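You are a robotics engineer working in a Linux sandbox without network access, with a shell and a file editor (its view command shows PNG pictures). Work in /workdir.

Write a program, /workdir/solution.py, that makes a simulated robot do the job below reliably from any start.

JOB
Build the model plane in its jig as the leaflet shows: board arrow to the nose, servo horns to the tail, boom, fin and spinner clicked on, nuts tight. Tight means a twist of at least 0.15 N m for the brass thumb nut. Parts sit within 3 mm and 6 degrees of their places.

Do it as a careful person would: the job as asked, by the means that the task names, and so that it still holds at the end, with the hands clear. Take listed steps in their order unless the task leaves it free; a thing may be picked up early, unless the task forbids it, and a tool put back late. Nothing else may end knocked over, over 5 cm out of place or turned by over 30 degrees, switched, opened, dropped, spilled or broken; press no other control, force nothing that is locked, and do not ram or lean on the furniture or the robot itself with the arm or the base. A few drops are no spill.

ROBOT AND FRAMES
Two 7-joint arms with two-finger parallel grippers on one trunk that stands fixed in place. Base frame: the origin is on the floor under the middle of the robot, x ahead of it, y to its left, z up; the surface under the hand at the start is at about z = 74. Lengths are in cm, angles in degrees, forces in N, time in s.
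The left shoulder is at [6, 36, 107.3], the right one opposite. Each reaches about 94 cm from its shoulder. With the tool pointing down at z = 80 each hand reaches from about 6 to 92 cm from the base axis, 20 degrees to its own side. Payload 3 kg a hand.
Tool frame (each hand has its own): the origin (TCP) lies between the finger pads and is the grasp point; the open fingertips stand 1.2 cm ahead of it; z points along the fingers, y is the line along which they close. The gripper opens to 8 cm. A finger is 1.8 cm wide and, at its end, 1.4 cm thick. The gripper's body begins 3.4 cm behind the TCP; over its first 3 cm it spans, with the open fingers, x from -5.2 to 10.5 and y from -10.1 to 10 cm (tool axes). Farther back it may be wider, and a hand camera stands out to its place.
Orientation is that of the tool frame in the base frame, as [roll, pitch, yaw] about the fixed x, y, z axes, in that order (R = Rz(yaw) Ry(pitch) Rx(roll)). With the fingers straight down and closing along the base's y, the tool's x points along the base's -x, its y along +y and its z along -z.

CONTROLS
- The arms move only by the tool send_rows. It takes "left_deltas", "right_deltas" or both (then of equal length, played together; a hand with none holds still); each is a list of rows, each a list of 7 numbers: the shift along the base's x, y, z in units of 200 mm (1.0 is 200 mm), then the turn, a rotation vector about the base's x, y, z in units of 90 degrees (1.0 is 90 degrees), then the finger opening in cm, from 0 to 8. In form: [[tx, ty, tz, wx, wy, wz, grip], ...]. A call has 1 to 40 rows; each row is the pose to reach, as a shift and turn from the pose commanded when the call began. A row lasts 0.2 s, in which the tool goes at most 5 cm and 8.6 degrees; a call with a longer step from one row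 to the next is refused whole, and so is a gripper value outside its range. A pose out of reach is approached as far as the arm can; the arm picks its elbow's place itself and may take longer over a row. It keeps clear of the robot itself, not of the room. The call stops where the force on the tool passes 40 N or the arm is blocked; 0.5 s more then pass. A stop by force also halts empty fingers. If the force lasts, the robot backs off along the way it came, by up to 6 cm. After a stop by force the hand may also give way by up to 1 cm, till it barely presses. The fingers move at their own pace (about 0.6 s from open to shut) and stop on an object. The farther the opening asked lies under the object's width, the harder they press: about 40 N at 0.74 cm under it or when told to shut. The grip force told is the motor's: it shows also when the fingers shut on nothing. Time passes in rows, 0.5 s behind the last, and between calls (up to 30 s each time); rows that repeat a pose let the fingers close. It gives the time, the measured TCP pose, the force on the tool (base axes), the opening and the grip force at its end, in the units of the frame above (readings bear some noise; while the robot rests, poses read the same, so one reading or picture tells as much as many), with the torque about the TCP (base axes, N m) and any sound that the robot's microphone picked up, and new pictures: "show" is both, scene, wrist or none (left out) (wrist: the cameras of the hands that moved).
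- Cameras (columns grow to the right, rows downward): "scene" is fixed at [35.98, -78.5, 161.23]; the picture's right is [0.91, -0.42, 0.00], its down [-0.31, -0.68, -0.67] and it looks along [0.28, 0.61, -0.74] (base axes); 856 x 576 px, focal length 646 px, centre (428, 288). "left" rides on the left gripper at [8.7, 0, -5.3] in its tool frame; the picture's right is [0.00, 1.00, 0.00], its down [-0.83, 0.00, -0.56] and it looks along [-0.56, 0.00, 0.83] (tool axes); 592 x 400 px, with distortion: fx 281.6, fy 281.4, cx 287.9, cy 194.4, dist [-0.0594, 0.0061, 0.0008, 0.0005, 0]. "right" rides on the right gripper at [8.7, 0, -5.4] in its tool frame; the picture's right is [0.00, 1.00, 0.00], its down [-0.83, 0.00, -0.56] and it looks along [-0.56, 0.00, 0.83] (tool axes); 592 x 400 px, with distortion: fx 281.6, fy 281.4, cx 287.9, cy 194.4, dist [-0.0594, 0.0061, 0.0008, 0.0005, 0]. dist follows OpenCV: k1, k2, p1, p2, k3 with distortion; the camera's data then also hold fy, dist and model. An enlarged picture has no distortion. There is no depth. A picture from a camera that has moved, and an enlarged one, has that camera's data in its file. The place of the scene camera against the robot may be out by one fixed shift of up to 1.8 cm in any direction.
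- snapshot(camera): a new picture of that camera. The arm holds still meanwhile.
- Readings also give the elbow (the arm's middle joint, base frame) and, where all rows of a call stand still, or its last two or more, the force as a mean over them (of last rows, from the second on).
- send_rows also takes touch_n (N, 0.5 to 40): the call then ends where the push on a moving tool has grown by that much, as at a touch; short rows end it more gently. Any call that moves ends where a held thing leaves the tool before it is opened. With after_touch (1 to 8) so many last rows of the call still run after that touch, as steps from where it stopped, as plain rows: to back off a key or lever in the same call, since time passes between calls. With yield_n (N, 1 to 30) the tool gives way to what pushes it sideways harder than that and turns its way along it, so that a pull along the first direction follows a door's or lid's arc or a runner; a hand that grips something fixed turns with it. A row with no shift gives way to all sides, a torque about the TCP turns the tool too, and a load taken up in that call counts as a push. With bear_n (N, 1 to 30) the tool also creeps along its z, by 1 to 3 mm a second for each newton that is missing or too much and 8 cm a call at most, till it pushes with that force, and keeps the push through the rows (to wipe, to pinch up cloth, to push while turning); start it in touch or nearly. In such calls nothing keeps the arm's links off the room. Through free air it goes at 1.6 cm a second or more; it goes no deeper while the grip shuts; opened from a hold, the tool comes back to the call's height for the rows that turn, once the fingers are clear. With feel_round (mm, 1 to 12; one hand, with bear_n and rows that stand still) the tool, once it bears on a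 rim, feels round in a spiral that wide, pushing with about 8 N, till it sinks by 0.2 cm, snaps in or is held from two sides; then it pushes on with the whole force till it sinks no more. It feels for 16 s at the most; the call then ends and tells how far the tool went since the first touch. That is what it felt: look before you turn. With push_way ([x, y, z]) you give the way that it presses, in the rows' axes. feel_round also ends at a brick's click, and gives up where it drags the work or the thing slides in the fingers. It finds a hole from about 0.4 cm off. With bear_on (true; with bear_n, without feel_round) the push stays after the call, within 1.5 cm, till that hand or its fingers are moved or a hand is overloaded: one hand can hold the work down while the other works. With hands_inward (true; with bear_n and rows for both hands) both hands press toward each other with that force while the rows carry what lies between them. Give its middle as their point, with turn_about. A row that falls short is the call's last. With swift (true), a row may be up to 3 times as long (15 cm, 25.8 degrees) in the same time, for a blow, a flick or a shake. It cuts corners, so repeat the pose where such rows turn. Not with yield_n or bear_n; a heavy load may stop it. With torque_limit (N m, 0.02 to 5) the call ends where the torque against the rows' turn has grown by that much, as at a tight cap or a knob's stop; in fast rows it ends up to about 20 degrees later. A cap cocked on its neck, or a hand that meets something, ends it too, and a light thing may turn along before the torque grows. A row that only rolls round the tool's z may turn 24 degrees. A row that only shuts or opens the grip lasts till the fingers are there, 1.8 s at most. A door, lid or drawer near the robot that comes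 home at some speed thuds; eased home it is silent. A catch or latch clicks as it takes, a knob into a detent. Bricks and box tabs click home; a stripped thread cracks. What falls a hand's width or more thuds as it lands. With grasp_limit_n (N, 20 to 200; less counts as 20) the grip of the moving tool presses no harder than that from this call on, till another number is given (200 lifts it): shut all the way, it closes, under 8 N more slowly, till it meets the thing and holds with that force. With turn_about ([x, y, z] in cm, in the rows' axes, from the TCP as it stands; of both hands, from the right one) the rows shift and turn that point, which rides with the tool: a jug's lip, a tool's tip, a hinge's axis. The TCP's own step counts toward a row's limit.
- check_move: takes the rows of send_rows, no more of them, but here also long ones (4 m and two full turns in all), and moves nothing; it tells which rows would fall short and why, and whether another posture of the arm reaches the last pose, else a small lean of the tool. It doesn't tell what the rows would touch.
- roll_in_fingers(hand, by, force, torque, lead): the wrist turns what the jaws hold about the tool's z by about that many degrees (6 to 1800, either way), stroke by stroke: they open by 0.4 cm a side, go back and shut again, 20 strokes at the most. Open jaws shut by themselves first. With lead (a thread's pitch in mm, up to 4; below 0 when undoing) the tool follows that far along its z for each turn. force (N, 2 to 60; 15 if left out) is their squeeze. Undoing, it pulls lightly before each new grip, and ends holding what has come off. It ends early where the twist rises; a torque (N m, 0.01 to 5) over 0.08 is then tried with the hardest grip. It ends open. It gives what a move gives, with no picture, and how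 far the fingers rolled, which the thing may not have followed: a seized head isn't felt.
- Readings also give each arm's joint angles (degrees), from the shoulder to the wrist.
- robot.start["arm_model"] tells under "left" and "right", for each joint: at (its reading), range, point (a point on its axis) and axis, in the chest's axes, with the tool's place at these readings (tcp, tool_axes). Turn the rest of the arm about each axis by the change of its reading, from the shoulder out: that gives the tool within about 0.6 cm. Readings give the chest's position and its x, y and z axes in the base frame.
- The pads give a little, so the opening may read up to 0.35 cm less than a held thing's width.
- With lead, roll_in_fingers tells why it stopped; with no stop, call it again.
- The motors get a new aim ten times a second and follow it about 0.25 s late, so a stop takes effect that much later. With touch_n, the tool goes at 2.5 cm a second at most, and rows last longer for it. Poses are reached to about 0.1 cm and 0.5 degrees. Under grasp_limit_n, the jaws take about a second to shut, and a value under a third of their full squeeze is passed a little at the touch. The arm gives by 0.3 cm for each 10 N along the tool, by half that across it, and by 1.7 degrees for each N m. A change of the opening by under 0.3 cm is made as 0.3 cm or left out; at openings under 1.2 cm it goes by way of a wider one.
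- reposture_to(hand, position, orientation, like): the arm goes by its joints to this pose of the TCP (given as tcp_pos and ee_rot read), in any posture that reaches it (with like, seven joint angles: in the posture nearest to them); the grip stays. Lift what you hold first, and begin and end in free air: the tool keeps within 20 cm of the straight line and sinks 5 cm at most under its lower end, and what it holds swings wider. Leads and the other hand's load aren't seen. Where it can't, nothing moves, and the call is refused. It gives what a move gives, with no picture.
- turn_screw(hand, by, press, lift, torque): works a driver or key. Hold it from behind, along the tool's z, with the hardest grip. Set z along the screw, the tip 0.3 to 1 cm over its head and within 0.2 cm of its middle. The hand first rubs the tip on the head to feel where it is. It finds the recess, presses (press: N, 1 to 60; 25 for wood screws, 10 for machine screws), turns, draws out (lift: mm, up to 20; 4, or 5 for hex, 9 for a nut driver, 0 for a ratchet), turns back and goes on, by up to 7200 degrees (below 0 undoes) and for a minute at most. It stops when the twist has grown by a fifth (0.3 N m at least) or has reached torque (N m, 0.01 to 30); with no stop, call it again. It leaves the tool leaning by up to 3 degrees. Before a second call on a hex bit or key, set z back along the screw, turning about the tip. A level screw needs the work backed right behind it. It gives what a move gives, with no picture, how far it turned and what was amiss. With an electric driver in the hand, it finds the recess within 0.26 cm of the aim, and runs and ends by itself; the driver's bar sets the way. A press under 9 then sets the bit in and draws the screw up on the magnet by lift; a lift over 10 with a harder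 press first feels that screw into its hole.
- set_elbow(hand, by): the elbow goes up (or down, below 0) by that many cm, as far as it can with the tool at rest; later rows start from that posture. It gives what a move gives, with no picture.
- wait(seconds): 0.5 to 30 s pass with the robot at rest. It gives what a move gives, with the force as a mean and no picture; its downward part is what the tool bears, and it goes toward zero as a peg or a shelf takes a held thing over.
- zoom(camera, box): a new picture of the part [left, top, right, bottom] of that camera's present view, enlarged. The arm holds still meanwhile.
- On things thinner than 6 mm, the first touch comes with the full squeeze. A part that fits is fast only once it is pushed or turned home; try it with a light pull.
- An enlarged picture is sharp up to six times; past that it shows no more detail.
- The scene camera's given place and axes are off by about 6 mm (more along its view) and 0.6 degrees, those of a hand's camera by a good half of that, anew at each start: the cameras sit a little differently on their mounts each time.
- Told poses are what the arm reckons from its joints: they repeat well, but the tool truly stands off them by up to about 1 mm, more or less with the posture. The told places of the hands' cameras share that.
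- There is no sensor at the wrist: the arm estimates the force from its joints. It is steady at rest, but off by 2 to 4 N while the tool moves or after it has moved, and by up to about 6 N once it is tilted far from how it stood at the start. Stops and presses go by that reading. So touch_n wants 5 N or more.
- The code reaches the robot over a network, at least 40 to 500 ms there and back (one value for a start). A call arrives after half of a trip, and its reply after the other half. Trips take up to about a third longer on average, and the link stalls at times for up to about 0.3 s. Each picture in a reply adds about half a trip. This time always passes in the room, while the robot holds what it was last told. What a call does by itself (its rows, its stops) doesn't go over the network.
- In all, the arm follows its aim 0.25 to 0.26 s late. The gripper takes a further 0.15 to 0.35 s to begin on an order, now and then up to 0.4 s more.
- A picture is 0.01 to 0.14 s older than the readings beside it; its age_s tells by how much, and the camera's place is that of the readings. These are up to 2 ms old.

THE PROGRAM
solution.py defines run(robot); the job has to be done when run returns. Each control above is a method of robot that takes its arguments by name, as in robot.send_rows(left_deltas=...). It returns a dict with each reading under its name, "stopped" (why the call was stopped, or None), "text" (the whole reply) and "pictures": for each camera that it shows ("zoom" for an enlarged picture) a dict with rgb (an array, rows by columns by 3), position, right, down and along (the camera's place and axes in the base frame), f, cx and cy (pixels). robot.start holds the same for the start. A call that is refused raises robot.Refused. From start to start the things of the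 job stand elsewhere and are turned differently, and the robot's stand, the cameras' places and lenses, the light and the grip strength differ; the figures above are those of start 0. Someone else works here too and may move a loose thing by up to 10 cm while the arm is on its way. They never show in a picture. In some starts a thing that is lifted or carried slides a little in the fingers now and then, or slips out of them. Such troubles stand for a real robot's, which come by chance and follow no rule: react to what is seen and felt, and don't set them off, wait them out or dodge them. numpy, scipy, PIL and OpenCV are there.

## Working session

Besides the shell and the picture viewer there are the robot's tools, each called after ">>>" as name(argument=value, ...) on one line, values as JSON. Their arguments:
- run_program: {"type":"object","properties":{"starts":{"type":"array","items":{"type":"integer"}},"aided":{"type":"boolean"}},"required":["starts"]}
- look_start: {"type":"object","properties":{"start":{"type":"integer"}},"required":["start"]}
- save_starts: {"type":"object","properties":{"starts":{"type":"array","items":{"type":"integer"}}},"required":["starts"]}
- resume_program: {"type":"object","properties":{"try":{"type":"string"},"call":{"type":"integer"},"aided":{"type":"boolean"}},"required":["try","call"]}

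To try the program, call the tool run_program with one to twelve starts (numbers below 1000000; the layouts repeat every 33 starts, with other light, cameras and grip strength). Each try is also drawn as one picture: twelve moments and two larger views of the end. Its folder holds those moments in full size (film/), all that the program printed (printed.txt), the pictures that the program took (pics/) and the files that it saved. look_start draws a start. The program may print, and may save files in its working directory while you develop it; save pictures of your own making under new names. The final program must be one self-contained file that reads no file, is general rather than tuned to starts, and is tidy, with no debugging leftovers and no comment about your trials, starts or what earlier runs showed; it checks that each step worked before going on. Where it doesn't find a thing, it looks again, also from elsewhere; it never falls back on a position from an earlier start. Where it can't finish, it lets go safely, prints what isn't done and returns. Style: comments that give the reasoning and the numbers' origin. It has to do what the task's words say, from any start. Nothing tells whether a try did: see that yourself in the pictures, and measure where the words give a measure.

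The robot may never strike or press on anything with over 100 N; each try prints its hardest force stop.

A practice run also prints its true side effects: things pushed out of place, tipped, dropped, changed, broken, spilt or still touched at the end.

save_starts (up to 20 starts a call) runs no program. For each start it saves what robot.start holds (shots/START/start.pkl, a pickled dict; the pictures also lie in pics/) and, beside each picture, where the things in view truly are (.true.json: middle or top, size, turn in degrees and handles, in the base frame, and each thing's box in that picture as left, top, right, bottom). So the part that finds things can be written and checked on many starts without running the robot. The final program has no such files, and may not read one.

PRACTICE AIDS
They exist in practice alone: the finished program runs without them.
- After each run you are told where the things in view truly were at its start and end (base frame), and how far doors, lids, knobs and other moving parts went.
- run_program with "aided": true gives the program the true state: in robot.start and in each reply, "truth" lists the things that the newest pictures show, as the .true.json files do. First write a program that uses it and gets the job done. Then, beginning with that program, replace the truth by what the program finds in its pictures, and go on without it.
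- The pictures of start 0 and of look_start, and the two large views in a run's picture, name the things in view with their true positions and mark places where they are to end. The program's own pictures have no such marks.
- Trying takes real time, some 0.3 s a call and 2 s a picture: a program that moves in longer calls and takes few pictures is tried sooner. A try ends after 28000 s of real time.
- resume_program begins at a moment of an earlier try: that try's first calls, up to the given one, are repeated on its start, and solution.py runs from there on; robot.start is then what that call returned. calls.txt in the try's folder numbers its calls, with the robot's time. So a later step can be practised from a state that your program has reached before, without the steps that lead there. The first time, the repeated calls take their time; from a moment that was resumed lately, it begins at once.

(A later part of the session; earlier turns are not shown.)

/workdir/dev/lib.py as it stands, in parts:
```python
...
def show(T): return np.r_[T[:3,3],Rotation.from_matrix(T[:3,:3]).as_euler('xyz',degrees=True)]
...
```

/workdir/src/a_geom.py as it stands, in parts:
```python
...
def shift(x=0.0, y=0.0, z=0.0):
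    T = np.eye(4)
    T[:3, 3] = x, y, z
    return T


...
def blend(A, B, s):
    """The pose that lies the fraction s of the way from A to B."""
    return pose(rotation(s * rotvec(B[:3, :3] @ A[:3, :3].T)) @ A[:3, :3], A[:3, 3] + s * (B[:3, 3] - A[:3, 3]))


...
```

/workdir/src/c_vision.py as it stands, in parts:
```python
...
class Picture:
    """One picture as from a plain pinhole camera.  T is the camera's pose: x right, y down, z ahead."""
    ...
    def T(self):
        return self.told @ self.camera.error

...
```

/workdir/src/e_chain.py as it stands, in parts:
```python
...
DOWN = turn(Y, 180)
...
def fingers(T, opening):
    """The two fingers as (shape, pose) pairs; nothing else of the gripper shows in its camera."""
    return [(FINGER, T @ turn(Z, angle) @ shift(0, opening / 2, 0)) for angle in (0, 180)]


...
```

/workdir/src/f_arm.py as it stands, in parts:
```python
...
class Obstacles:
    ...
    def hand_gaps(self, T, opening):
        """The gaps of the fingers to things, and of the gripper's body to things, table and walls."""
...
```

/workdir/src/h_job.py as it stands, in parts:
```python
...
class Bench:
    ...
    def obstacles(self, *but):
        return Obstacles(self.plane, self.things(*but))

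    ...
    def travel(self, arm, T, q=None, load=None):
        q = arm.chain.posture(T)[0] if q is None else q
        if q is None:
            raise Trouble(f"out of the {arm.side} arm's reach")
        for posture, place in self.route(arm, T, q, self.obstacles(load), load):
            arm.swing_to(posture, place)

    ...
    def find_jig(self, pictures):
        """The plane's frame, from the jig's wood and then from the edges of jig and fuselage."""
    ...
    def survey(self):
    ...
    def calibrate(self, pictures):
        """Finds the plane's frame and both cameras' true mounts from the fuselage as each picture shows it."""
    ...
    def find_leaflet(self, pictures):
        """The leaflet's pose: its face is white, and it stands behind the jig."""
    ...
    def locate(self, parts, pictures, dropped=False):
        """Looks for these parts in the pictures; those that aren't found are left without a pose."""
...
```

```bash
cd /workdir; cat src/d_kinds.py src/e_chain.py src/f_arm.py
```

```text
# ----------------------------------------------------------------------------------------------
# The parts: how each can lie, where it can be held, and where it goes.
# ----------------------------------------------------------------------------------------------

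def spins(count):
    return [turn(Z, 360 * k / count) for k in range(count)]


def site(axis, x, y, z, cost=0.0):
    """Two opposite faces (or lines, on a round body) for the pads: those of this box across that axis."""
    return axis, np.array([x, y, z], float), cost


class Kind:
    """`rests` are the ways it lies on the table as turns about x and y, the `usual` first ones being those of a
    part that was laid out rather than dropped.  `alike` are the turns that leave it looking the same."""

    def __init__(self, name, shape, keys, rests, sites, alike=1, usual=1):
        self.name, self.shape, self.keys, self.sites, self.usual = name, shape, keys.split(), sites, usual
        self.alike, self.round = spins(alike), alike > 4
        turns = [turn(X, a) @ turn(Y, b) for a, b in rests]
        self.rests = [shift(0, 0, -apply(R, shape.points)[:, 2].min()) @ R for R in turns]

    def same(self, A, B, cm, degrees):
        """Whether two poses of it agree that well."""
        slant = np.degrees(np.arccos(np.clip(A[:3, 2] @ B[:3, 2], -1, 1)))
        return np.linalg.norm(apply(A, self.shape.middle) - apply(B, self.shape.middle)) < cm \
            and (slant if self.round else min(angle_between(A @ S, B) for S in self.alike)) < degrees

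    def levelled(self, T):
        """The same pose, but of a round part on its side with its y axis level."""
        if self.round and abs(T[2, 2]) < 0.7:
            return T @ turn(Z, np.degrees(np.arctan2(-T[2, 1], -T[2, 0])))
        return T

    @cached_property
    def patterns(self):
        """One for each rest, by the first of the key paints that shows in it."""
        return [next(p for p in (Pattern(self.shape, rest, key) for key in self.keys) if p.shows) for rest in self.rests]


UP, OVER, LEFT, RIGHT, FRONT, BACK = (0, 0), (180, 0), (90, 0), (-90, 0), (0, 90), (0, -90)

SERVO = Kind("servo", servo_shape(), "white", [UP, LEFT, RIGHT],
             [site(1, (-1.4, 1.4), (-0.65, 0.65), (0, 2.6)), site(0, (-1.95, 1.95), (-0.64, 0.64), (1.85, 2.05), 1)])
RECEIVER = Kind("receiver", receiver_shape(), "purple", [UP, LEFT, FRONT],
                [site(1, (-0.95, 0.95), (-2, 2), (0.15, 1.65)), site(0, (-1.1, 1.1), (-1.85, 1.85), (0.15, 1.65))], 2)
BATTERY = Kind("battery", battery_shape(), "yellow", [UP, OVER, LEFT],
               [site(1, (-2.85, 2.85), (-1.5, 1.5), (0.25, 1.95)), site(0, (-3.1, 3.1), (-1.25, 1.25), (0.25, 1.95), 1)], 2)
SPACER = Kind("spacer", spacer_shape(), "blue", [UP, FRONT], [site(1, (0, 0), (-0.6, 0.6), (0, 1.27))], 24)
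BOARD = Kind("board", board_shape(), "mint", [UP, OVER], [site(1, (-1.1, 1.1), (-2.5, 2.5), (0, 1.1))])
BOOM = Kind("boom", boom_shape(), "orange", [LEFT, RIGHT, UP],
            [site(1, (-2, 2), (-1, 1), (0, 2)), site(1, (-11.4, -2), (-0.7, 0.7), (0, 1.4), 1),
             site(1, (-15.8, -11.4), (-1, 1), (0, 1.4), 1.5), site(2, (-11.4, -2), (-0.7, 0.7), (0, 1.4), 0.5),
             site(2, (-2, 2), (-1, 1), (0, 2), 0.5), site(0, (-15.05, -12.15), (0, 0), (1.4, 3.65), 2)], usual=3)
TAILPLANE = Kind("tailplane", tailplane_shape(), "card", [UP, OVER],
                 [site(1, (-2.2, 2.2), (-0.8, 0.8), (0.3, 1.2)), site(0, (-2.2, 2.2), (-0.8, 0.8), (0.3, 1.2), 0.5)])
FIN = Kind("fin", fin_shape(), "card", [(96.4, 0), (-96.4, 0), UP],
           [site(0, (-2.2, 2.2), (-0.9, 0.9), (0, 1.4)), site(1, (-2.2, 2.2), (-0.9, 0.9), (0, 1.4)),
            site(2, (-2.2, 2.2), (-0.9, -0.3), (0, 1.4), 2), site(2, (-2.2, 2.2), (0.3, 0.9), (0, 1.4), 2)], usual=2)
WINGS = [Kind(f"{paint}-tipped wing", wing_shape(s, paint), paint + " card", [UP, (180 + 12 * s, 0)],
              [site(1, (-2.4, 2.4), (-0.9, 0.9), (0.3, 3)), site(0, (-2.4, 2.4), (-0.9, 0.9), (0.3, 3), 0.3)])
         for s, paint in ((1, "red"), (-1, "green"))]
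BRIDGE = Kind("bridge", bridge_shape(), "orange", [UP], [site(0, (-1.3, 1.3), (-6.7, 6.7), (0, 0.79))], 2)
NUT = Kind("thumb nut", nut_shape(), "brass", [UP, OVER, FRONT], [site(1, (0, 0), (-1.22, 1.22), (0.3, 1.27))], 24)
MOTOR = Kind("motor", motor_shape(), "red", [UP, (0, 101.7)], [site(1, (0, 0), (-1.4, 1.4), (0.4, 2.82))], 4)
PROPELLER = Kind("propeller", propeller_shape(), "black", [UP], [site(1, (0, 0), (-0.75, 0.75), (0, 1))], 2)
SPINNER = Kind("spinner", spinner_shape(), "white", [(0, 97), UP], [site(1, (0, 0), (-1.1, 1.1), (0, 1.16))], 24, usual=2)

# Large and distinct parts are looked for first, so that their pixels can't be taken for a smaller one's.
KIT = [*WINGS, TAILPLANE, FIN, BOOM, BRIDGE, BATTERY, PROPELLER, MOTOR, BOARD, RECEIVER, *[NUT] * 2, *[SPACER] * 4,
       *[SERVO] * 2, SPINNER]


class Part:
    """One piece of the kit.  T is its pose (None while unknown), `in_hand` its pose in the tool that holds it."""

    def __init__(self, kind):
        self.kind, self.shape = kind, kind.shape
        self.T, self.in_hand, self.mounted = None, None, False


# ----------------------------------------------------------------------------------------------
# The arm's joints and the gripper's shape.
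# ----------------------------------------------------------------------------------------------

DOWN = turn(Y, 180)

# The gripper in its tool frame, from the given figures and from pictures of it.  A finger is drawn from its pad outward.
FINGER = Shape([box(-0.9, 0.9, 0, 1.47, -0.6, 1.2, "black"),
                slab([(0.85, -0.5), (1.55, -0.5), (2.6, -2.1), (1.75, -2.1)], -1.0, 1.0, "white", SIDEWAYS),
                box(-1.05, 1.05, 1.2, 2.6, -3.4, -2.1, "white")], step=0.3, slack=0.08)
PALM = Shape([slab([(s * x, z) for s in SIDES for x, z in ((1.8, -3.4), (2.1, -4.2), (2.7, -9))], -10.3, 10.3, "white", turn(X, 90)),
              box(-5.2, -2, -1.7, 1.7, -8, -4.6, "black"),
              slab([(7.2, -6.3), (9.5, -5), (10.75, -6.85), (8.55, -8.25)], -1.4, 1.4, "black", turn(X, 90)),
              slab([(2.5, -8.9), (8.3, -6.7), (8.5, -7.7), (2.5, -10)], -1.4, 1.4, "black", turn(X, 90)),
              lathe(0, 0, [(-11, 3.4), (-9, 3.4)], "white", 10), lathe(0, 0, [(-17, 4.6), (-11, 4.6)], "white", 10),
              box(-3.2, 3.2, 0, 9.3, -14.7, -11.3, "white")], step=1.0, slack=0.08)


def fingers(T, opening):
    """The two fingers as (shape, pose) pairs; nothing else of the gripper shows in its camera."""
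    return [(FINGER, T @ turn(Z, angle) @ shift(0, opening / 2, 0)) for angle in (0, 180)]


def swing(axis, p, q):
    """The angle about the axis that takes p to q."""
    return np.arctan2(np.cross(p, q) @ axis, np.sum(p * q, -1) - (p @ axis) * (q @ axis))


def two_swings(outer, inner, p, q):
    """Angles about two square axes that take p to q, inner one first: both answers, on a new first axis."""
    with np.errstate(invalid="ignore"):
        rest = np.sqrt(np.sum(p * p, -1) - (p @ inner) ** 2 - (q @ outer) ** 2)
    between = (p @ inner)[..., None] * inner + (q @ outer)[..., None] * outer \
        + np.stack([rest, -rest])[..., None] * np.cross(outer, inner)
    return swing(outer, between, q), swing(inner, p, between)


class Chain:
    """The seven joints of one arm.  The first three meet in the shoulder, the fifth and sixth in the wrist."""

    def __init__(self, start, side):
        model = start["arm_model"][side]
        chest = pose(np.array(start["chest axes"], float).T, start["chest position"])
        self.at, self.range = np.array(model["at"], float), np.array(model["range"], float)
        self.points, self.axes = apply(chest, model["point"]), unit(np.array(model["axis"]) @ chest[:3, :3].T)
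        self.tool = chest @ pose(Rotation.from_matrix(np.array(model["tool_axes"]).T).as_matrix(), model["tcp"])
        self.shoulder = self.points[0]

    def links(self, q):
        """How each link has moved from where the model shows it."""
        T, out = np.eye(4), []
        for point, axis, angle in zip(self.points, self.axes, np.radians(q - self.at)):
            R = rotation(axis * angle)
            T = T @ pose(R, point - R @ point)
            out.append(T)
        return out

    def forward(self, q):
        return self.links(q)[-1] @ self.tool

    def balls(self, q):
        """Centres and radii of balls that enclose elbow, forearm and wrist, which bulges along joint 6."""
        links = self.links(q)
        elbow, wrist, head = (apply(links[k], self.points[k]) for k in (3, 4, 6))
        across = 6.5 * links[4][:3, :3] @ self.axes[5]
        fore = wrist + 0.3 * (elbow - wrist)
        return (np.array([elbow, (elbow + wrist) / 2, fore + across, fore - across, wrist + across, wrist - across,
                          wrist, head]), np.array([11, 9, 6, 6, 6, 6, 6.5, 6]))

    def solutions(self, T, last):
        """The postures that reach T with these angles of joint 7, in closed form (Paden and Kahan)."""
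        a, S, P4, W, P7 = self.axes, *self.points[[0, 3, 4, 6]]
        moved = T @ inv(self.tool)
        R = moved[:3, :3] @ spin(a[6], -np.radians(last - self.at[6]))
        to_shoulder = S - apply(moved, P7) - R @ (W - P7)
        u, v = W - P4, S - P4
        bend = swing(a[3], u, v)
        with np.errstate(invalid="ignore"):
            d4 = bend - np.sign(bend) * np.arccos((u @ u + v @ v - np.sum(to_shoulder ** 2, 1))
                                                  / (2 * np.linalg.norm(u) * np.linalg.norm(v)))
        d5, d6 = two_swings(a[4], a[5], np.einsum("nij,ni->nj", R, to_shoulder), spin(a[3], -d4) @ v - u)
        upper = R @ np.swapaxes(spin(a[3], d4) @ spin(a[4], d5) @ spin(a[5], d6), -1, -2)
        d1, d2 = two_swings(a[0], a[1], a[2], upper @ a[2])
        d3 = swing(a[2], a[1], np.swapaxes(spin(a[0], d1) @ spin(a[1], d2), -1, -2) @ upper @ a[1])
        q = np.stack(np.broadcast_arrays(*np.degrees(np.broadcast_arrays(d1, d2, d3, d4, d5, d6)),
                                         last - self.at[6]), -1).reshape(-1, 7) + self.at
        middle = self.range.mean(1)
        q = (q - middle + 180) % 360 - 180 + middle
        return q[np.isfinite(q).all(1)]

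    def strain(self, q):
        """How awkward postures are: elbow swung aside, joints near their ends, arm stretched (straight at 27)."""
        # The elbow's bend follows from the distance alone, so it may come closer to its end than the others.
        margin = np.minimum(q - self.range[:, 0], self.range[:, 1] - q + (0, 0, 0, 4, 0, 0, 0))
        aside = np.sin(np.radians(q[:, 1])) * np.sin(np.radians(q[:, 2]))
        cost = (aside / 0.45) ** 2 + (q[:, 2] / 90) ** 2 + (q[:, 4] / 110) ** 4 \
            + np.sum((np.maximum(28 - margin, 0) / 16) ** 2, 1) + (np.maximum(70 - q[:, 3], 0) / 22) ** 2
        return np.where((margin.min(1) > 7) & (q[:, 3] > 40), cost, np.inf)

    def posture(self, T, near=None):
        """The least awkward posture for T (of those like `near`) and its strain, or (None, inf)."""
        # Where the arm lies in one plane, its elbow swings far for a tiny turn of joint 7: look closely there.
        flat = -np.degrees(swing(self.axes[6], self.points[4] - self.points[6],
                                 apply(self.tool @ inv(T), self.shoulder) - self.points[6])) + self.at[6]
        close = np.r_[0, np.outer(SIDES, 0.02 * 1.35 ** np.arange(19)).ravel()]
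        best, last = (None, np.inf), np.r_[np.arange(*self.range[6], 4.0), flat + close, flat + 180 + close]
        for _ in range(3):
            q = self.solutions(T, last)
            cost = self.strain(q)
            rank = cost if near is None else cost + np.sum(((q - near) / 25) ** 2, 1)
            if not np.isfinite(cost).any():
                break
            best = q[rank.argmin()], cost[rank.argmin()]
            if abs(best[0][2]) < 5 and near is None:
                break
            last = best[0][6] + close
        return best


# ----------------------------------------------------------------------------------------------
# Keeping clear of things, and moving an arm.
# ----------------------------------------------------------------------------------------------

class Trouble(Exception):
    """A step went wrong; the message says what was seen or felt."""


class Obstacles:
    """Things to keep clear of, as (shape, pose) pairs, in a room whose table and walls go with the plane's frame."""

    FAR = 2.5
    # The wall behind the tail stands 65 cm or more from the tray's middle, the one behind the leaflet 45 cm.
    WALLS = np.array([(1, 0, 0, 64.5), (0, -1, 0, 44)], float)

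    def __init__(self, plane, things):
        self.plane = plane
        self.points = np.vstack([apply(T, shape.cloud) for shape, T in things]).astype(np.float32)
        self.walls = self.WALLS @ inv(plane)

    @cached_property
    def tree(self):
        return cKDTree(self.points)

    def _room(self, points, radii=0):
        walls = (points @ self.walls[:, :3].T + self.walls[:, 3]).min(1)
        return (np.minimum(walls, points[:, 2] - self.plane[2, 3]) - radii).min()

    def _local(self, T, low, high):
        local = (self.points - T[:3, 3].astype(np.float32)) @ T[:3, :3].astype(np.float32)
        for k in range(3):
            local = local[(local[:, k] > low[k] - self.FAR) & (local[:, k] < high[k] + self.FAR)]
        return local

    def gap(self, shape, T):
        """The gap between a shape and the things, up to FAR."""
        local = self._local(T, shape.middle - shape.size / 2, shape.middle + shape.size / 2)
        return -shape.depth(local).max(initial=-self.FAR)

    def hand_gaps(self, T, opening):
        """The gaps of the fingers to things, and of the gripper's body to things, table and walls."""
        local = self._local(T, (-5.2, -10.3, -17), (10.75, 10.3, 1.2))
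        near = local[(np.abs(local[:, 0]) < 1 + self.FAR) & (local[:, 2] > -3.4 - self.FAR)]
        near[:, 1] = np.abs(near[:, 1]) - opening / 2
        tips = -FINGER.depth(near[near[:, 1] < 2.6 + self.FAR]).max(initial=-self.FAR)
        body = -PALM.depth(local[local[:, 2] < -3.4 + self.FAR]).max(initial=-self.FAR)
        return tips, min(body, self._room(apply(T, PALM.points)))

    def arm_gap(self, balls, other):
        """The gap of an arm's balls to the room and the things; to the other arm's balls 4 cm more are kept."""
        centres, radii = balls
        apart = np.linalg.norm(centres[:, None] - other[0], axis=2) - radii[:, None] - other[1] - 4
        things = self.tree.query(centres[2:], distance_upper_bound=12)[0] - radii[2:]
        return min(apart.min(), things.min(), self._room(centres, radii))


class Arm:
    """One arm with its gripper and camera.  `aim` is the pose last commanded, `tool` the one last read."""

    def __init__(self, robot, side):
        self.robot, self.side = robot, side
        self.chain, self.camera = Chain(robot.start, side), Camera()
        self.read(robot.start)
        self.aim, self.opening = self.tool, 8.0
        lens = robot.start["pictures"][side]
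        self.lens = Picture(lens, self.camera)
        self.mount = inv(self.tool) @ self.lens.told
        # It waits high up by its own shoulder, where the other arm never needs to go.
        self.parking = shift(36, 34 if side == "left" else -40, 112) @ DOWN

    def read(self, reply):
        value = {key[len(self.side) + 1:]: reply[key] for key in reply if key.startswith(self.side + "_")}
        self.tool = pose(Rotation.from_euler("xyz", value["ee_rot"], degrees=True).as_matrix(), value["tcp_pos"])
        self.q, self.gap = np.array(value["joint angles"], float), value["finger_gap"]
        self.force = np.array(value.get("mean force", value["contact_force"]), float)
        self.reply = reply

    def call(self, control, **arguments):
        reply = getattr(self.robot, control)(**arguments)
        if self.side + "_tcp_pos" in reply:
            self.read(reply)
        return reply

    @property
    def balls(self):
        """Balls round the arm and its gripper, for the other arm to avoid."""
        centres, radii = self.chain.balls(self.q)
        return np.vstack([centres, apply(self.tool, [(2, 0, -6)])]), np.r_[radii, 11]

    def rows(self, poses, opening=None, **options):
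        """Goes through the poses; returns why it was stopped, if it was."""
        self.opening = self.opening if opening is None else float(np.clip(opening, 0, 8))
        deltas = [[*((T - self.aim)[:3, 3] / 20), *(rotvec(T @ inv(self.aim)) / (np.pi / 2)), self.opening] for T in poses]
        reply = self.call("send_rows", **{self.side + "_deltas": np.array(deltas).tolist()}, **options)
        self.aim = self.tool if reply["stopped"] else poses[-1]
        return reply["stopped"]

    def line(self, T, step=3.0, start=None):
        """Poses from the aim to T, at most `step` cm and twice as many degrees apart."""
        start = self.aim if start is None else start
        count = int(np.clip(np.ceil(max(np.linalg.norm((T - start)[:3, 3]), angle_between(T, start) / 2) / step), 1, 30))
        return [blend(start, T, (k + 1) / count) for k in range(count)]

    def swing_to(self, q, T, depth=0):
        """Goes by its joints to the posture q of the pose T, in two halves where the robot refuses the whole."""
        try:
            reply = self.call("reposture_to", hand=self.side, position=T[:3, 3].tolist(), like=q.tolist(),
                              orientation=Rotation.from_matrix(T[:3, :3]).as_euler("xyz", degrees=True).tolist())
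        except self.robot.Refused as refusal:
            if depth > 1:
                raise Trouble(f"the {self.side} arm can't go there: {refusal}")
            half = (self.q + q) / 2
            self.swing_to(half, self.chain.forward(half), depth + 1)
            return self.swing_to(q, T, depth + 1)
        self.aim = self.tool if reply["stopped"] else T
        if reply["stopped"]:
            raise Trouble(reply["stopped"])

    def camera_pose(self, T):
        return T @ self.mount @ self.camera.error

    def picture(self, points=None, least=99):
        """A picture: the whole view, or enlarged round these points (a box of `least` pixels is the sharpest)."""
        if points is None:
            data = self.call("snapshot", camera=self.side)["pictures"][self.side]
        else:
            size = np.array([self.lens.width, self.lens.height])
            uv = np.clip(self.lens.pixels(apply(inv(self.camera_pose(self.tool)), points)), 0, size)
            span = size * np.clip(((np.ptp(uv, axis=0) + 12) / size).max(), least / size[0], 1)
            corner = np.clip((uv.min(0) + uv.max(0) - span) / 2, 0, size - span)
            box = np.r_[np.floor(corner), np.minimum(np.ceil(corner + span), size)].astype(int).tolist()
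            data = self.call("zoom", camera=self.side, box=box)["pictures"]["zoom"]
        return Picture(data, self.camera, fingers(self.tool, self.gap))
```

```bash
cd /workdir; cat src/h_job.py dev/lib.py dev/rec.py dev/build.py dev/s1.py dev/f3.py
```

```text
# ----------------------------------------------------------------------------------------------
# The bench: what stands where, and free moves between those things.
# ----------------------------------------------------------------------------------------------

TABLE = 74.0
STAND = Shape(FUSELAGE.solids + JIG.solids, step=0.2)


def looking(arm, eye, at, up):
    """The tool pose that puts the arm's camera at `eye`, looking at a point, with the picture's top toward `up`."""
    along = unit(np.subtract(at, eye))
    right = unit(np.cross(along, up))
    return pose(np.c_[right, np.cross(along, right), along], eye) @ inv(arm.mount @ arm.camera.error)


class Bench:
    def __init__(self, robot):
        self.robot = robot
        self.arms = [Arm(robot, side) for side in ("left", "right")]
        self.plane, self.leaflet, self.parts = None, None, [Part(kind) for kind in KIT]

    def things(self, *but):
        fixed = [(FUSELAGE, self.plane), (JIG, self.plane), (NEXT_BENCH, self.plane), (LEAFLET, self.leaflet)]
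        return [(shape, T) for shape, T in fixed + [(p.shape, p.T) for p in self.parts if p not in but] if T is not None]

    def obstacles(self, *but):
        return Obstacles(self.plane, self.things(*but))

    def log(self, *words):
        print(*words)

    def other(self, arm):
        return self.arms[arm is self.arms[0]]

    def route(self, arm, T, q, obstacles, load=None):
        """Postures and poses that lead to T with room all the way, as low over the table as that allows."""
        def room(q):
            here = arm.chain.forward(q)
            gaps = [*obstacles.hand_gaps(here, arm.gap), here[2, 3] - self.plane[2, 3] - 1.5,
                    obstacles.arm_gap(arm.chain.balls(q), self.other(arm).balls) + 1.5]
            if load is not None:
                gaps += [obstacles.gap(load.shape, here @ load.in_hand),
                         apply(here @ load.in_hand, load.shape.points)[:, 2].min() - self.plane[2, 3]]
            return min(gaps)

        def raised(T, q, z):
            high = shift(0, 0, max(z - T[2, 3], 0)) @ T
            return arm.chain.posture(high, q)[0], high

        ends = room(arm.q), room(q)
        for height in (0, 12, 16, 20, 25, 30, 36):
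            z = self.plane[2, 3] + height
            way = [(arm.q, arm.tool)] + [raised(*end, z) for end in ((arm.tool, arm.q), (T, q)) if z > end[0][2, 3] + 1] + [(q, T)]
            if any(posture is None for posture, _ in way):
                continue
            path = np.vstack([np.linspace(a, b, int(np.abs(b - a)[:6].sum() / 3 + abs(b - a)[6] / 8) + 2)
                              for (a, _), (b, _) in zip(way, way[1:])])
            # The robot's path between two postures is known to about a cm; at the ends it is exact.
            for k, posture in enumerate(path):
                if room(posture) < min(2.0, ends[0] - 0.2 + 0.15 * k, ends[1] - 0.2 + 0.15 * (len(path) - 1 - k)):
                    break
            else:
                return way[1:]
        raise Trouble(f"no free way for the {arm.side} arm")

    def travel(self, arm, T, q=None, load=None):
        q = arm.chain.posture(T)[0] if q is None else q
        if q is None:
            raise Trouble(f"out of the {arm.side} arm's reach")
        for posture, place in self.route(arm, T, q, self.obstacles(load), load):
            arm.swing_to(posture, place)

    def park(self, arm):
        if np.linalg.norm((arm.tool - arm.parking)[:3, 3]) > 1:
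            self.travel(arm, arm.parking)

    def find_jig(self, pictures):
        """The plane's frame, from the jig's wood and then from the edges of jig and fuselage."""
        views = [View(picture, []) for picture in pictures]
        wood = Pattern(Shape(JIG.solids + [box(-13, 13, -4.5, 4.5, 6.58, 9.13, "lid")]), np.eye(4), "wood", 700)
        # The task gives the table's height; the jig stands before the robot with the nose to its right.
        trials = np.array(list(itertools.product(range(40, 86, 2), range(-30, 41, 2), np.radians(range(-110, -69, 8)))))
        right, seen = wood.agreement(views, trials, TABLE)
        best = trials[np.argmax(right - 0.4 * seen)]
        _, share, T = max(wood.search(views, best, TABLE, best[2:]), default=(0, 0, np.eye(4)))
        fit = Fit(STAND, T, pictures, (1, 1, 0.3, 1e-3, 1e-3, 3), 1.2)
        return fit.T if share > 0.45 and fit.support > 0.42 else None

    def stations(self, arm):
        """Where the camera takes stock: over both sides of the jig, then close to the fuselage from three sides."""
        s = 1 if arm.side == "right" else -1
        outer, inner, mid = 37 * s - 3, 12 * s - 3, 3 * s
        return [((outer, -19, 40), (outer, -15, 0), -Y), ((inner, -19, 40), (inner, -15, 0), -Y),
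                ((mid, -11, 27), (mid, 0, 8), -Y), ((mid + 11 * s, 0, 27), (mid, 0, 8), s * X),
                ((mid, 10, 27), (mid, 0, 8), Y), ((inner, 16, 36), (inner, 13, 0), Y), ((outer, 16, 36), (outer, 13, 0), Y)]

    def survey(self):
        pictures = []
        for arm in self.arms:
            self.park(self.other(arm))
            for eye, at, up in self.stations(arm):
                T = looking(arm, *apply(self.plane, [eye, at]), self.plane[:3, :3] @ up)
                # A station out of reach is drawn toward the shoulder.
                for back in np.arange(0, 20, 2.5):
                    near = shift(*back * unit((arm.chain.shoulder - T[:3, 3]) * (1, 1, 0))) @ T
                    q, strain = arm.chain.posture(near)
                    if strain < 4:
                        self.travel(arm, near, q)
                        pictures.append(arm.picture())
                        break
        return pictures

    def calibrate(self, pictures):
        """Finds the plane's frame and both cameras' true mounts from the fuselage as each picture shows it."""
        cameras = [arm.camera for arm in self.arms]
        for slack in (2.0, 0.5, 0.3):
            # The task gives the mounts' scatter, and that the table is level and at z = 74.
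            spread = np.r_[9, 9, 0.1, 1e-5, 1e-5, 1, np.tile([0.4, 0.4, 0.6, 0.007, 0.007, 0.007], 2)]
            so_far = np.r_[0, 0, self.plane[2, 3] - TABLE, 0, 0, 0,
                           np.ravel([(camera.error[:3, 3], rotvec(camera.error)) for camera in cameras])]
            sightings = []
            for picture in pictures:
                fit = Fit(STAND, self.plane, [picture], (1, 1, 1, 1, 1, 1), slack, pivot=self.plane[:3, 3])
                if fit.support > 0.5 and fit.count > 150:
                    # A camera that truly sits elsewhere shows the fuselage moved the other way.
                    M = inv(fit.frame) @ picture.T
                    by_mount = np.block([[M[:3, :3], np.cross(M[:3, 3], M[:3, :3], axis=0)], [np.zeros((3, 3)), M[:3, :3]]])
                    J = np.hstack([np.eye(6)] + [-by_mount * (picture.camera is camera) for camera in cameras])
                    # The arm's own reckoning is off by some 0.6 mm and 0.08 degrees, differently in each posture.
                    wobble = by_mount @ np.diag([0.06] * 3 + [0.0014] * 3)
                    sightings.append((J, fit.moved, np.linalg.inv(fit.covariance + wobble @ wobble.T)))
            step = np.zeros(18)
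            for k in range(4):
                H, b = np.diag(spread ** -2), -so_far / spread ** 2
                for J, moved, weight in sightings:
                    rest = moved - J @ step
                    weight = weight / (1 + rest @ weight @ rest / 12) if k else weight
                    H, b = H + J.T @ weight @ J, b + J.T @ weight @ moved
                step = np.linalg.solve(H, b)
            self.plane = shift(*step[:3]) @ self.plane @ turn(Z, np.degrees(step[5]))
            for camera, error in zip(cameras, step[6:].reshape(2, 6)):
                camera.error = camera.error @ nudge(error)
        self.log("cal", len(sightings), show(self.plane), [show(c.error) for c in cameras], "rest", np.std([(m - J @ step)[:3] for J, m, _ in sightings], 0))
        return all(sum(J[:, k:k + 6].any() for J, _, _ in sightings) >= 3 for k in (6, 12))

    def find_leaflet(self, pictures):
        """The leaflet's pose: its face is white, and it stands behind the jig."""
        views = [View(picture, [(STAND, self.plane)]) for picture in pictures]
        face = apply(turn(X, 58), [(x, y, 0) for x in np.arange(-20.5, 21) for y in (0.5, 1.5, 3)]
                     + [(s * 20.5, y, 0) for s in SIDES for y in range(4, 14)])
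        beside = [(x, y, 0) for x in np.arange(-20.5, 21) for y in (-0.5, -1.5)] \
            + [(s * x, y, 0) for s in SIDES for x in (21.5, 22.5) for y in np.arange(0, 4, 0.4)]
        trials = [self.plane @ shift(x, y, 0) @ turn(Z, a) for x in range(-12, 9) for y in np.arange(17, 31, 0.5) for a in range(-6, 7, 2)]
        contrast = np.zeros(len(trials))
        for points, sign in ((face, 1), (beside, -1)):
            points = np.array([apply(T, points) for T in trials])
            white, seen = np.sum([view.sample(0, points) for view in views], 0).sum(2)
            contrast += sign * white / (seen + 1)
        fit = Fit(LEAFLET, trials[contrast.argmax()], pictures, (1, 1, 0.05, 0.1, 0.1, 2), 1.0, others=[(STAND, self.plane)],
                  region=lambda points: points[:, 1] < 0.63 * points[:, 2] + 0.1)
        self.log("leaflet", contrast.max(), fit.support, show(inv(self.plane) @ fit.T))
        return fit.T if contrast.max() > 0.15 and fit.support > 0.6 else None

    def on_table(self, point):
        x, y, _ = apply(inv(self.plane), point)
        return -64 < x < 54 and -43 < y < 43

    def settle(self, part, T, pictures, slack):
        """Fits a part that lies on the table to the edges in these pictures."""
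        near = [p for p in pictures if p.inside(p.project(apply(T, part.shape.middle)), -20)]
        near = sorted(near, key=lambda p: -p.scale(T[:3, 3]))[:5]
        tilt = 4 if part.kind is SPINNER else 0.1
        fit = Fit(part.shape, T, near, (slack, slack, 0.05, tilt, tilt, 60 * slack / part.shape.radius), slack,
                  others=self.things(part))
        fit.T = part.kind.levelled(fit.T)
        return fit

    def locate(self, parts, pictures, dropped=False):
        """Looks for these parts in the pictures; those that aren't found are left without a pose."""
        for part in parts:
            part.T = None
        views = [View(picture, self.things()) for picture in pictures]
        for kind in dict.fromkeys(part.kind for part in parts):
            found = candidates(kind.patterns if dropped else kind.patterns[:kind.usual], views, self.plane[2, 3], self.on_table)
            found = [(merit, share, T, apply(T, kind.shape.middle)) for merit, share, T in found if share > 0.55]
            wanted = [part for part in parts if part.kind is kind]
            while wanted and found:
                # Colours tell the place; which way the part lies there, its edges tell better.
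                most, _, _, middle = found[0]
                here = [np.linalg.norm(f[3] - middle) < max(0.5 * kind.shape.radius, 1.0) for f in found]
                rivals = []
                for merit, share, T, _ in itertools.compress(found, here):
                    if merit > 0.6 * most and len(rivals) < 6 and not any(kind.same(T, other, 0.5, 8) for _, other in rivals):
                        rivals.append((share, T))
                found = [f for f, taken in zip(found, here) if not taken]
                fits = [(self.settle(wanted[0], T, pictures, 0.6), share) for share, T in rivals]
                fit, share = max(fits, key=lambda f: f[0].support + 0.7 * f[1])
                self.log(f"{kind.name:18s} merit {most:.2f}", " ".join(f"{s:.2f}/{f.support:.2f}" for f, s in fits), show(fit.T))
                if fit.support > 0.4:
                    wanted.pop(0).T = fit.T
                    for view in views:
                        view.strike(kind.shape, fit.T)
import os; os.environ["OPENBLAS_NUM_THREADS"]="1"
import warnings; warnings.filterwarnings('ignore',message='Gimbal')
import sys,pickle,json,glob,time
sys.path.insert(0,'/workdir/dev')
for _f in sorted(glob.glob('/workdir/src/*.py')): exec(compile(open(_f).read(),_f,'exec'))
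from ms import mont
np.set_printoptions(precision=2,suppress=True,linewidth=190)
def show(T): return np.r_[T[:3,3],Rotation.from_matrix(T[:3,:3]).as_euler('xyz',degrees=True)]
def tp(o,s): return pose(Rotation.from_euler('xyz',o[s+'_ee_rot'],degrees=True).as_matrix(),o[s+'_tcp_pos'])
def overlay(p,items,sc=1,others=(),sig=1.3):
    im=cv2.resize(p.rgb,None,fx=sc,fy=sc,interpolation=cv2.INTER_CUBIC)
    for sh,T in items:
        t=Trace(p,sh,T,3*sig,[(a,b) for a,b in list(items)+list(others) if a is not sh or b is not T],most=1500)
        if not len(t.at): continue
        su=t.support(inv(p.T)@T,sig)
        for uv,s in zip(t.uv,su):
            u,v=((uv+.5)*sc-.5).round().astype(int); im[v,u]=(0,255,0) if s>.4 else (255,0,0); im[v,min(u+1,im.shape[1]-1)]=im[v,u]
    return im
def unpack(o):
    o=dict(o)
    if o.get('pictures'): o['pictures']={k:{**v,'rgb':cv2.imdecode(np.frombuffer(v['rgb'],np.uint8),1)} for k,v in o['pictures'].items()}
    return o
def rundir(r):
    return r if os.path.isdir(r) else sorted(glob.glob(f'/workdir/runs/{r}'))[-1]
def readlog(r):
    L=[]
    with open(rundir(r)+'/log.pkl','rb') as f:
        while True:
            try: L.append(pickle.load(f))
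            except EOFError: return L
class Fake:
    class Refused(Exception): pass
    def __init__(s,st): s.start=st
def survey_of(r,count=14):
    L=readlog(r); st=unpack(L[0][1]); b=Bench(Fake(st)); first=[Picture(st['pictures'][a.side],a.camera,fingers(a.tool,8)) for a in b.arms]; P=[]
    for e in L[1:]:
        if e[0]!='call': continue
        o=unpack(e[3])
        if 'left_tcp_pos' in o:
            for a in b.arms: a.read(o); a.aim=a.tool
        elif e[1]=='snapshot' and len(P)<count:
            a=b.arms[e[2]['camera']=='right']; P.append(Picture(o['pictures'][a.side],a.camera,fingers(a.tool,a.gap)))
            if len(P)==count: break
    return b,first,P


import pickle as _pk, time as _tm, traceback as _tb
np.set_printoptions(precision=2, suppress=True, linewidth=200)
def _pack(o):
    o = dict(o)
    if o.get("pictures"):
        o["pictures"] = {k: {**v, "rgb": cv2.imencode(".png", np.ascontiguousarray(v["rgb"]))[1].tobytes()} for k, v in o["pictures"].items()}
    return o
class Recorder:
    """dev only: keeps every call and reply"""
    def __init__(self, robot):
        self._r, self.start, self.Refused = robot, robot.start, robot.Refused
        self._f = open("log.pkl", "wb"); self.n = 0
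        self.note("start", _pack(robot.start))
    def note(self, *a):
        _pk.dump(a, self._f); self._f.flush()
    def __getattr__(self, name):
        def call(**kw):
            try: o = getattr(self._r, name)(**kw)
            except self.Refused as e:
                self.note("refused", name, kw, str(e)); print("REFUSED", name, str(e)[:200]); raise
            self.n += 1; self.t = o.get("t") or self.__dict__.get("t")
            self.note("call", name, kw, _pack(o))
            return o
        return call
def guarded(f):
    def run(robot):
        robot = Recorder(robot); t0 = _tm.time()
        try: f(robot)
        except Exception:
            _tb.print_exc(limit=-3)
        print(robot.n, "calls, sim %.0f s, real %.0f s" % (getattr(robot, "t", 0) or 0, _tm.time() - t0))
    return run

import warnings; warnings.filterwarnings('ignore',message='Gimbal')
def show(T): return np.r_[T[:3,3],Rotation.from_matrix(T[:3,:3]).as_euler('xyz',degrees=True)]
import sys,glob
s=''.join(open(f).read() for f in sorted(glob.glob('/workdir/src/*.py')))
if len(sys.argv)>1:
    s='import os; os.environ["OPENBLAS_NUM_THREADS"]="1"\n'+s+open('/workdir/dev/rec.py').read()+''.join(open('/workdir/dev/'+a).read() for a in sys.argv[1:])
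compile(s,'solution.py','exec'); open('/workdir/solution.py','w').write(s); print(len(s.splitlines()),'lines')

@guarded
def run(robot):
    b = Bench(robot)
    b.plane = b.find_jig([Picture(robot.start["pictures"][a.side], a.camera, fingers(a.tool, 8)) for a in b.arms])
    P = b.survey()
exec(open('/workdir/dev/lib.py').read())
b,first,P=survey_of(sys.argv[1]); t=time.time()
b.plane=b.find_jig(first); print(show(b.plane))
print(b.calibrate(P),time.time()-t)
b.leaflet=b.find_leaflet(P); print(time.time()-t)
b.locate(b.parts,P); print(time.time()-t,[p.kind.name for p in b.parts if p.T is None])
mont([overlay(P[i],b.things()[3:],2,b.things()[:2]) for i in (1,5,8,12)],2,'a',.7)
```

View /workdir/start0/pics/000_scene.png

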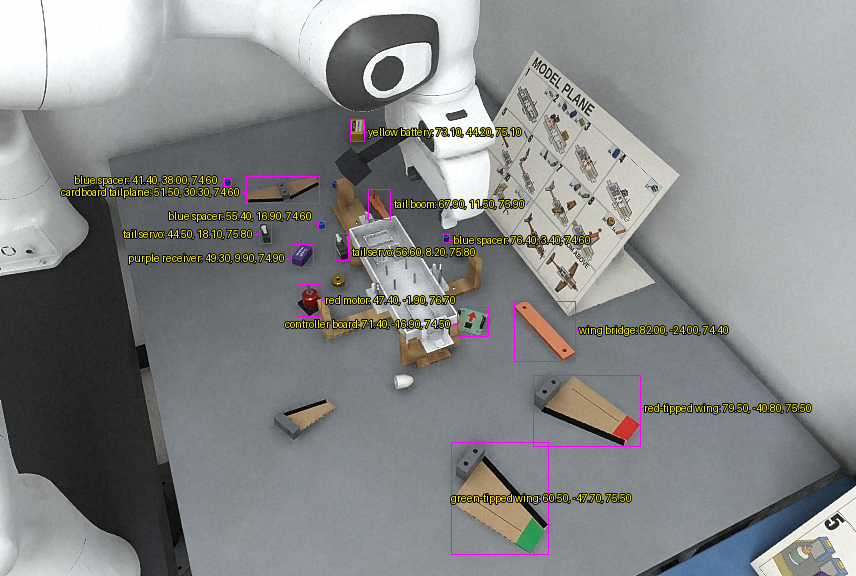

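```bash
cd /workdir; ls runs; ls shots | head -40; ls runs/016_start6; cat dev/e7.py; ls view
```

```text
002_start1
003_start2
004_start2
005_start2
007_start3
008_start10
008_start11
009_start10
009_start11
010_start11
011_start3
012_start44
013_start44
014_start44
015_start0
015_start1
015_start10
015_start11
015_start2
015_start3
015_start4
015_start5
015_start6
015_start7
015_start8
015_start9
016_start6
0
1
10
11
12
13
14
15
16
17
18
19
2
20
21
22
3
4
5
6
7
8
9
calls.txt
film
film.png
log.pkl
pics
printed.txt
solution.py
def tp(o,s): return pose(Rotation.from_euler('xyz',o[s+'_ee_rot'],degrees=True).as_matrix(),o[s+'_tcp_pos'])
def run(robot):
    np.set_printoptions(precision=2,suppress=True,linewidth=200)
    s='right'; C=Chain(robot.start,s); last=[robot.start]; aim=[None]
    def rep(tag,o,T):
        M=tp(o,s); print(tag,'dt %.1f'%(o['t']-last[0]['t']),(o['stopped'] or '')[:90],'p',M[:3,3],'err',(M[:3,3]-T[:3,3]),np.degrees(rotvec(M@inv(T))),'F',o[s+'_contact_force']); last[0]=o
        aim[0]=M if o['stopped'] else T
    def rp(T):
        q,_=C.posture(T); o=robot.reposture_to(hand=s,position=T[:3,3].tolist(),orientation=Rotation.from_matrix(T[:3,:3]).as_euler('xyz',degrees=True).tolist(),like=q.tolist()); rep('RP',o,T)
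    def rows(T,n,g=2,hold=0,tag='rows',**kw):
        A=aim[0]; P=[blend(A,T,min(1,i/n)) for i in range(1,n+1+hold)]
        R=[[*((p[:3,3]-A[:3,3])/20),*(rotvec(p[:3,:3]@A[:3,:3].T)/(np.pi/2)),g] for p in P]; R=np.array(R).tolist()
        o=robot.send_rows(**{s+'_deltas':R},**kw); rep(tag+str(kw),o,T); return o
    P=lambda z,x=60:shift(x,-32,z)@DOWN
    rp(P(88))
    for i in range(2): rows(P(88),1,tag='hold')
    rows(P(77),5)
    for i in range(3): rows(P(77),1,tag='hold')
    for i in range(1,4): rows(P(77,60+.04*i),1,tag='step')
    rows(P(75.4),3)
    for z in (75.3,75.2,75.1,75.0,74.9,74.7): rows(P(z),1,tag='creep')
    for n,tn in ((30,5),(15,5),(15,8),(6,8),(3,8)):
        rows(P(76),2); rows(P(74.5),n,touch_n=tn,tag=f'n{n}')
    rows(P(75.6),2); rows(P(75.6),6,bear_n=8)
    rows(P(76),2); rows(P(75.0),5,tag='plain')
    rows(P(76),2); rows(P(75.0),1,tag='plainfast')
    rows(P(80),3)
a.png
b.png
m0.png
m1.png
```

```bash
cd /workdir; cat > dev/s1.py <<'EOF'

def stock(robot):
    b = Bench(robot); lines = []
    b.log = lambda *w: lines.append(" ".join(map(str, w)))
    b.plane = b.find_jig([Picture(robot.start["pictures"][a.side], a.camera, fingers(a.tool, 8)) for a in b.arms])
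    P = b.survey()
    ok = b.calibrate(P); b.leaflet = b.find_leaflet(P); b.locate(b.parts, P)
    print(ok, b.leaflet is not None, "missing", [p.kind.name for p in b.parts if p.T is None])
    open("log.txt", "w").write("\n".join(lines))
    _pk.dump(dict(plane=b.plane, leaflet=b.leaflet, cams=[(a.camera.error, a.camera.cast) for a in b.arms], parts=[p.T for p in b.parts]), open("state.pkl", "wb"))
    return b
@guarded
def run(robot):
    stock(robot)
EOF
cat > dev/s2.py <<'EOF'

@guarded
def run(robot):
    b = stock(robot); a = b.arms[1]; ob = b.obstacles(); last = [0]
    spots = [shift(x, y, 75.3) @ DOWN for x in range(45, 70, 3) for y in range(-45, -15, 3)]
    S = max(spots, key=lambda T: (round(min(ob.hand_gaps(T, 2)), 1), -abs(T[0, 3] - 58)))
    print(show(S), ob.hand_gaps(S, 2))
    P = lambda z: shift(0, 0, z - 75.3) @ S
    def rows(T, n, hold=0, tag="", **kw):
        A = a.aim; t = a.reply["t"]
        st = a.rows([blend(A, T, min(1, i / n)) for i in range(1, n + 1 + hold)], 2, **kw)
        if tag: print(tag, kw, "dt %.1f" % (a.reply["t"] - t), (st or "")[:70], "z %.2f" % a.tool[2, 3], a.force)
    b.travel(a, P(85)); rows(P(77), 4, tag="hold")
    for n, tn in ((15, 5), (6, 5), (3, 8), (6, 12)):
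        rows(P(76), 2); rows(P(74.5), n, touch_n=tn, tag=f"n{n}")
    rows(P(75.6), 2); rows(P(75.6), 6, bear_n=8, tag="b"); print(a.reply["text"][:900])
    rows(P(75.6), 2); rows(P(75.6), 6, bear_n=25, tag="b")
    try:
        rows(P(75.6), 2); rows(P(75.6), 6, bear_n=8, push_way=[0, 0.5, -0.87], tag="b"); print(show(a.tool))
    except robot.Refused: pass
    rows(P(76), 2); rows(P(75.0), 5, tag="plain")
    rows(P(76), 2); rows(P(74.7), 5, 2, tag="plain"); print(a.reply.keys())
    rows(P(80), 3)
EOF
python dev/build.py s1.py s2.py
```

```text
1357 lines
```

>>> run_program(starts=[0])

```text
start 0: the program ran to its end; ended at 104 s after 51 calls; force stops 3, the hardest at 40 N; side effects: none; picture: runs/017_start0/film.png
truly, at the start (base frame, cm): yellow battery middle [73.1, 44.2, 75.1], turned 67.0 degrees; purple receiver middle [49.3, 9.9, 74.9], turned 133.0 degrees; tail servo middle [44.5, 18.1, 75.8], turned 86.0 degrees; tail servo middle [56.6, 8.2, 75.8], turned -89.0 degrees; blue spacer middle [41.4, 38.0, 74.6], turned 119.0 degrees; blue spacer middle [55.4, 16.9, 74.6], turned -92.0 degrees; blue spacer middle [62.1, 27.9, 74.6], turned -93.0 degrees; blue spacer middle [76.4, 3.4, 74.6], turned 18.0 degrees; controller board middle [71.4, -16.9, 74.5], turned 46.0 degrees; cardboard tailplane middle [51.5, 30.3, 74.6], turned -92.0 degrees; green-tipped wing middle [60.5, -47.7, 75.5], turned 29.0 degrees; red-tipped wing middle [79.5, -40.8, 75.5], turned -157.0 degrees; wing bridge middle [82.0, -24.0, 74.4], turned 7.0 degrees; red motor middle [47.4, -1.9, 76.7], turned 107.0 degrees; small propeller middle [85.0, 30.2, 74.5], turned -151.0 degrees; tail boom middle [67.9, 11.5, 75.9], turned -88.0 degrees
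truly, at the end (base frame, cm): yellow battery middle [73.1, 44.2, 75.1], turned 67.0 degrees; purple receiver middle [49.3, 9.9, 74.9], turned 133.0 degrees; tail servo middle [44.5, 18.1, 75.8], turned 86.0 degrees; tail servo middle [56.6, 8.2, 75.8], turned -89.0 degrees; blue spacer middle [55.4, 16.9, 74.6], turned -92.0 degrees; blue spacer middle [62.1, 27.9, 74.6], turned -93.0 degrees; blue spacer middle [76.4, 3.4, 74.6], turned 18.0 degrees; controller board middle [71.4, -16.9, 74.5], turned 46.0 degrees; cardboard tailplane middle [51.5, 30.3, 74.6], turned -92.0 degrees; green-tipped wing middle [60.5, -47.7, 75.5], turned 29.0 degrees; red-tipped wing middle [79.5, -40.8, 75.5], turned -157.0 degrees; wing bridge middle [82.0, -24.0, 74.4], turned 7.0 degrees; small propeller middle [85.0, 30.2, 74.5], turned -151.0 degrees; tail boom middle [67.9, 11.5, 75.9], turned -88.0 degrees; cardboard fin middle [39.6, -23.3, 74.6], turned 116.0 degrees; brass thumb nut middle [77.0, -1.2, 74.6], turned -140.0 degrees
True True missing []
[ 51.  -39.   75.3 180.    0.  180. ] (np.float64(2.5), np.float64(2.5))
hold {} dt 2.2  z 77.02 [-0.5 -1.6  0.5]
n15 {'touch_n': 5} dt 3.1 stopped in row 11 (right hand): the force on the tool changed by as mu z 75.20 [-0.5 -0.7  0.1]
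n6 {'touch_n': 5} dt 2.0 stopped in row 5 (right hand): the force on the tool changed by as muc z 75.23 [-1.1  0.   0.6]
n3 {'touch_n': 8} dt 1.5 stopped in row 3 (right hand): the force on the tool passed its limit  z 75.21 [-1.3  0.5  1.3]
n6 {'touch_n': 12} dt 2.2 stopped in row 6 (right hand): the force on the tool changed by as muc z 75.22 [-0.5 -0.5  1.5]
b {'bear_n': 8} dt 1.8 stopped in row 5 (right hand): the force on the tool passed its limit  z 75.22 [ 0.38 -0.2   3.14]
t: 89.1
left_tcp_pos: [36.03, 34.02, 112.02]
left_ee_rot: [179.8, 0.1, 179.9]
left_contact_force: [-1.6, 1.3, 1.7]
left_mean force: [-1.03, 0.85, 0.8]
left_ft_torque: [-0.15, -0.06, -0.07]
left_finger_gap: 8.0
left_grasp_force: 0.1
left_joint angles: [3.5, -48.1, 0.3, 152.9, 0.0, 75.0, 3.7]
left_elbow: [-11.99, 37.09, 134.58]
right_tcp_pos: [51.0, -39.01, 75.22]
right_ee_rot: [-180.0, 0.0, 179.9]
right_contact_force: [0.0, -0.4, 1.5]
right_mean force: [0.38, -0.2, 3.14]
right_ft_torque: [0.09, -0.03, 0.04]
right_finger_gap: 1.98
right_grasp_force: 0.0
right_joint angles: [-3.7, 25.8, -0.1, 143.7, 0.3, 10.6, -4.0]
right_elbow: [27.1, -37.4, 132.21]
right joints allow a turn about the tool's z of: [170.0, -250.0]
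chest position: [0.01, 0.02, 107.29]
chest axes: [[1.0, 0.0, -0.0001], [0.0, 1.0, 0.0], [0.0001, 0.0, 1.0]]
stops so far: 2, the hardest at 40 N
stopped in row 5 (right hand): the
b {'bear_n': 25} dt 1.3 stopped in row 3 (right hand): the force on the tool passed its limit  z 75.22 [-1.79 -0.46  8.89]
b {'bear_n': 8, 'push_way': [0, 0.5, -0.87]} dt 2.1  z 75.22 [-0.74 -2.5   4.05]
[ 51.09 -38.76  75.22 180.     0.   179.9 ]
plain {} dt 1.9  z 75.21 [-7.6 -1.3 22.2]
plain {} dt 2.3  z 75.22 [-10.33  -1.77  29.99]
dict_keys(['stopped', 'text', 't', 'left_tcp_pos', 'left_ee_rot', 'left_contact_force', 'left_mean force', 'left_ft_torque', 'left_finger_gap', 'left_grasp_force', 'left_joint angles', 'left_elbow', 'right_tcp_pos', 'right_ee_rot', 'right_contact_force', 'right_mean force', 'right_ft_torque', 'right_finger_gap', 'right_grasp_force', 'right_joint angles', 'right_elbow', "right joints allow a turn about the tool's z of", 'chest position', 'chest axes', 'stops so far', 'pictures'])
51 calls, sim 104 s, real 80 s
```

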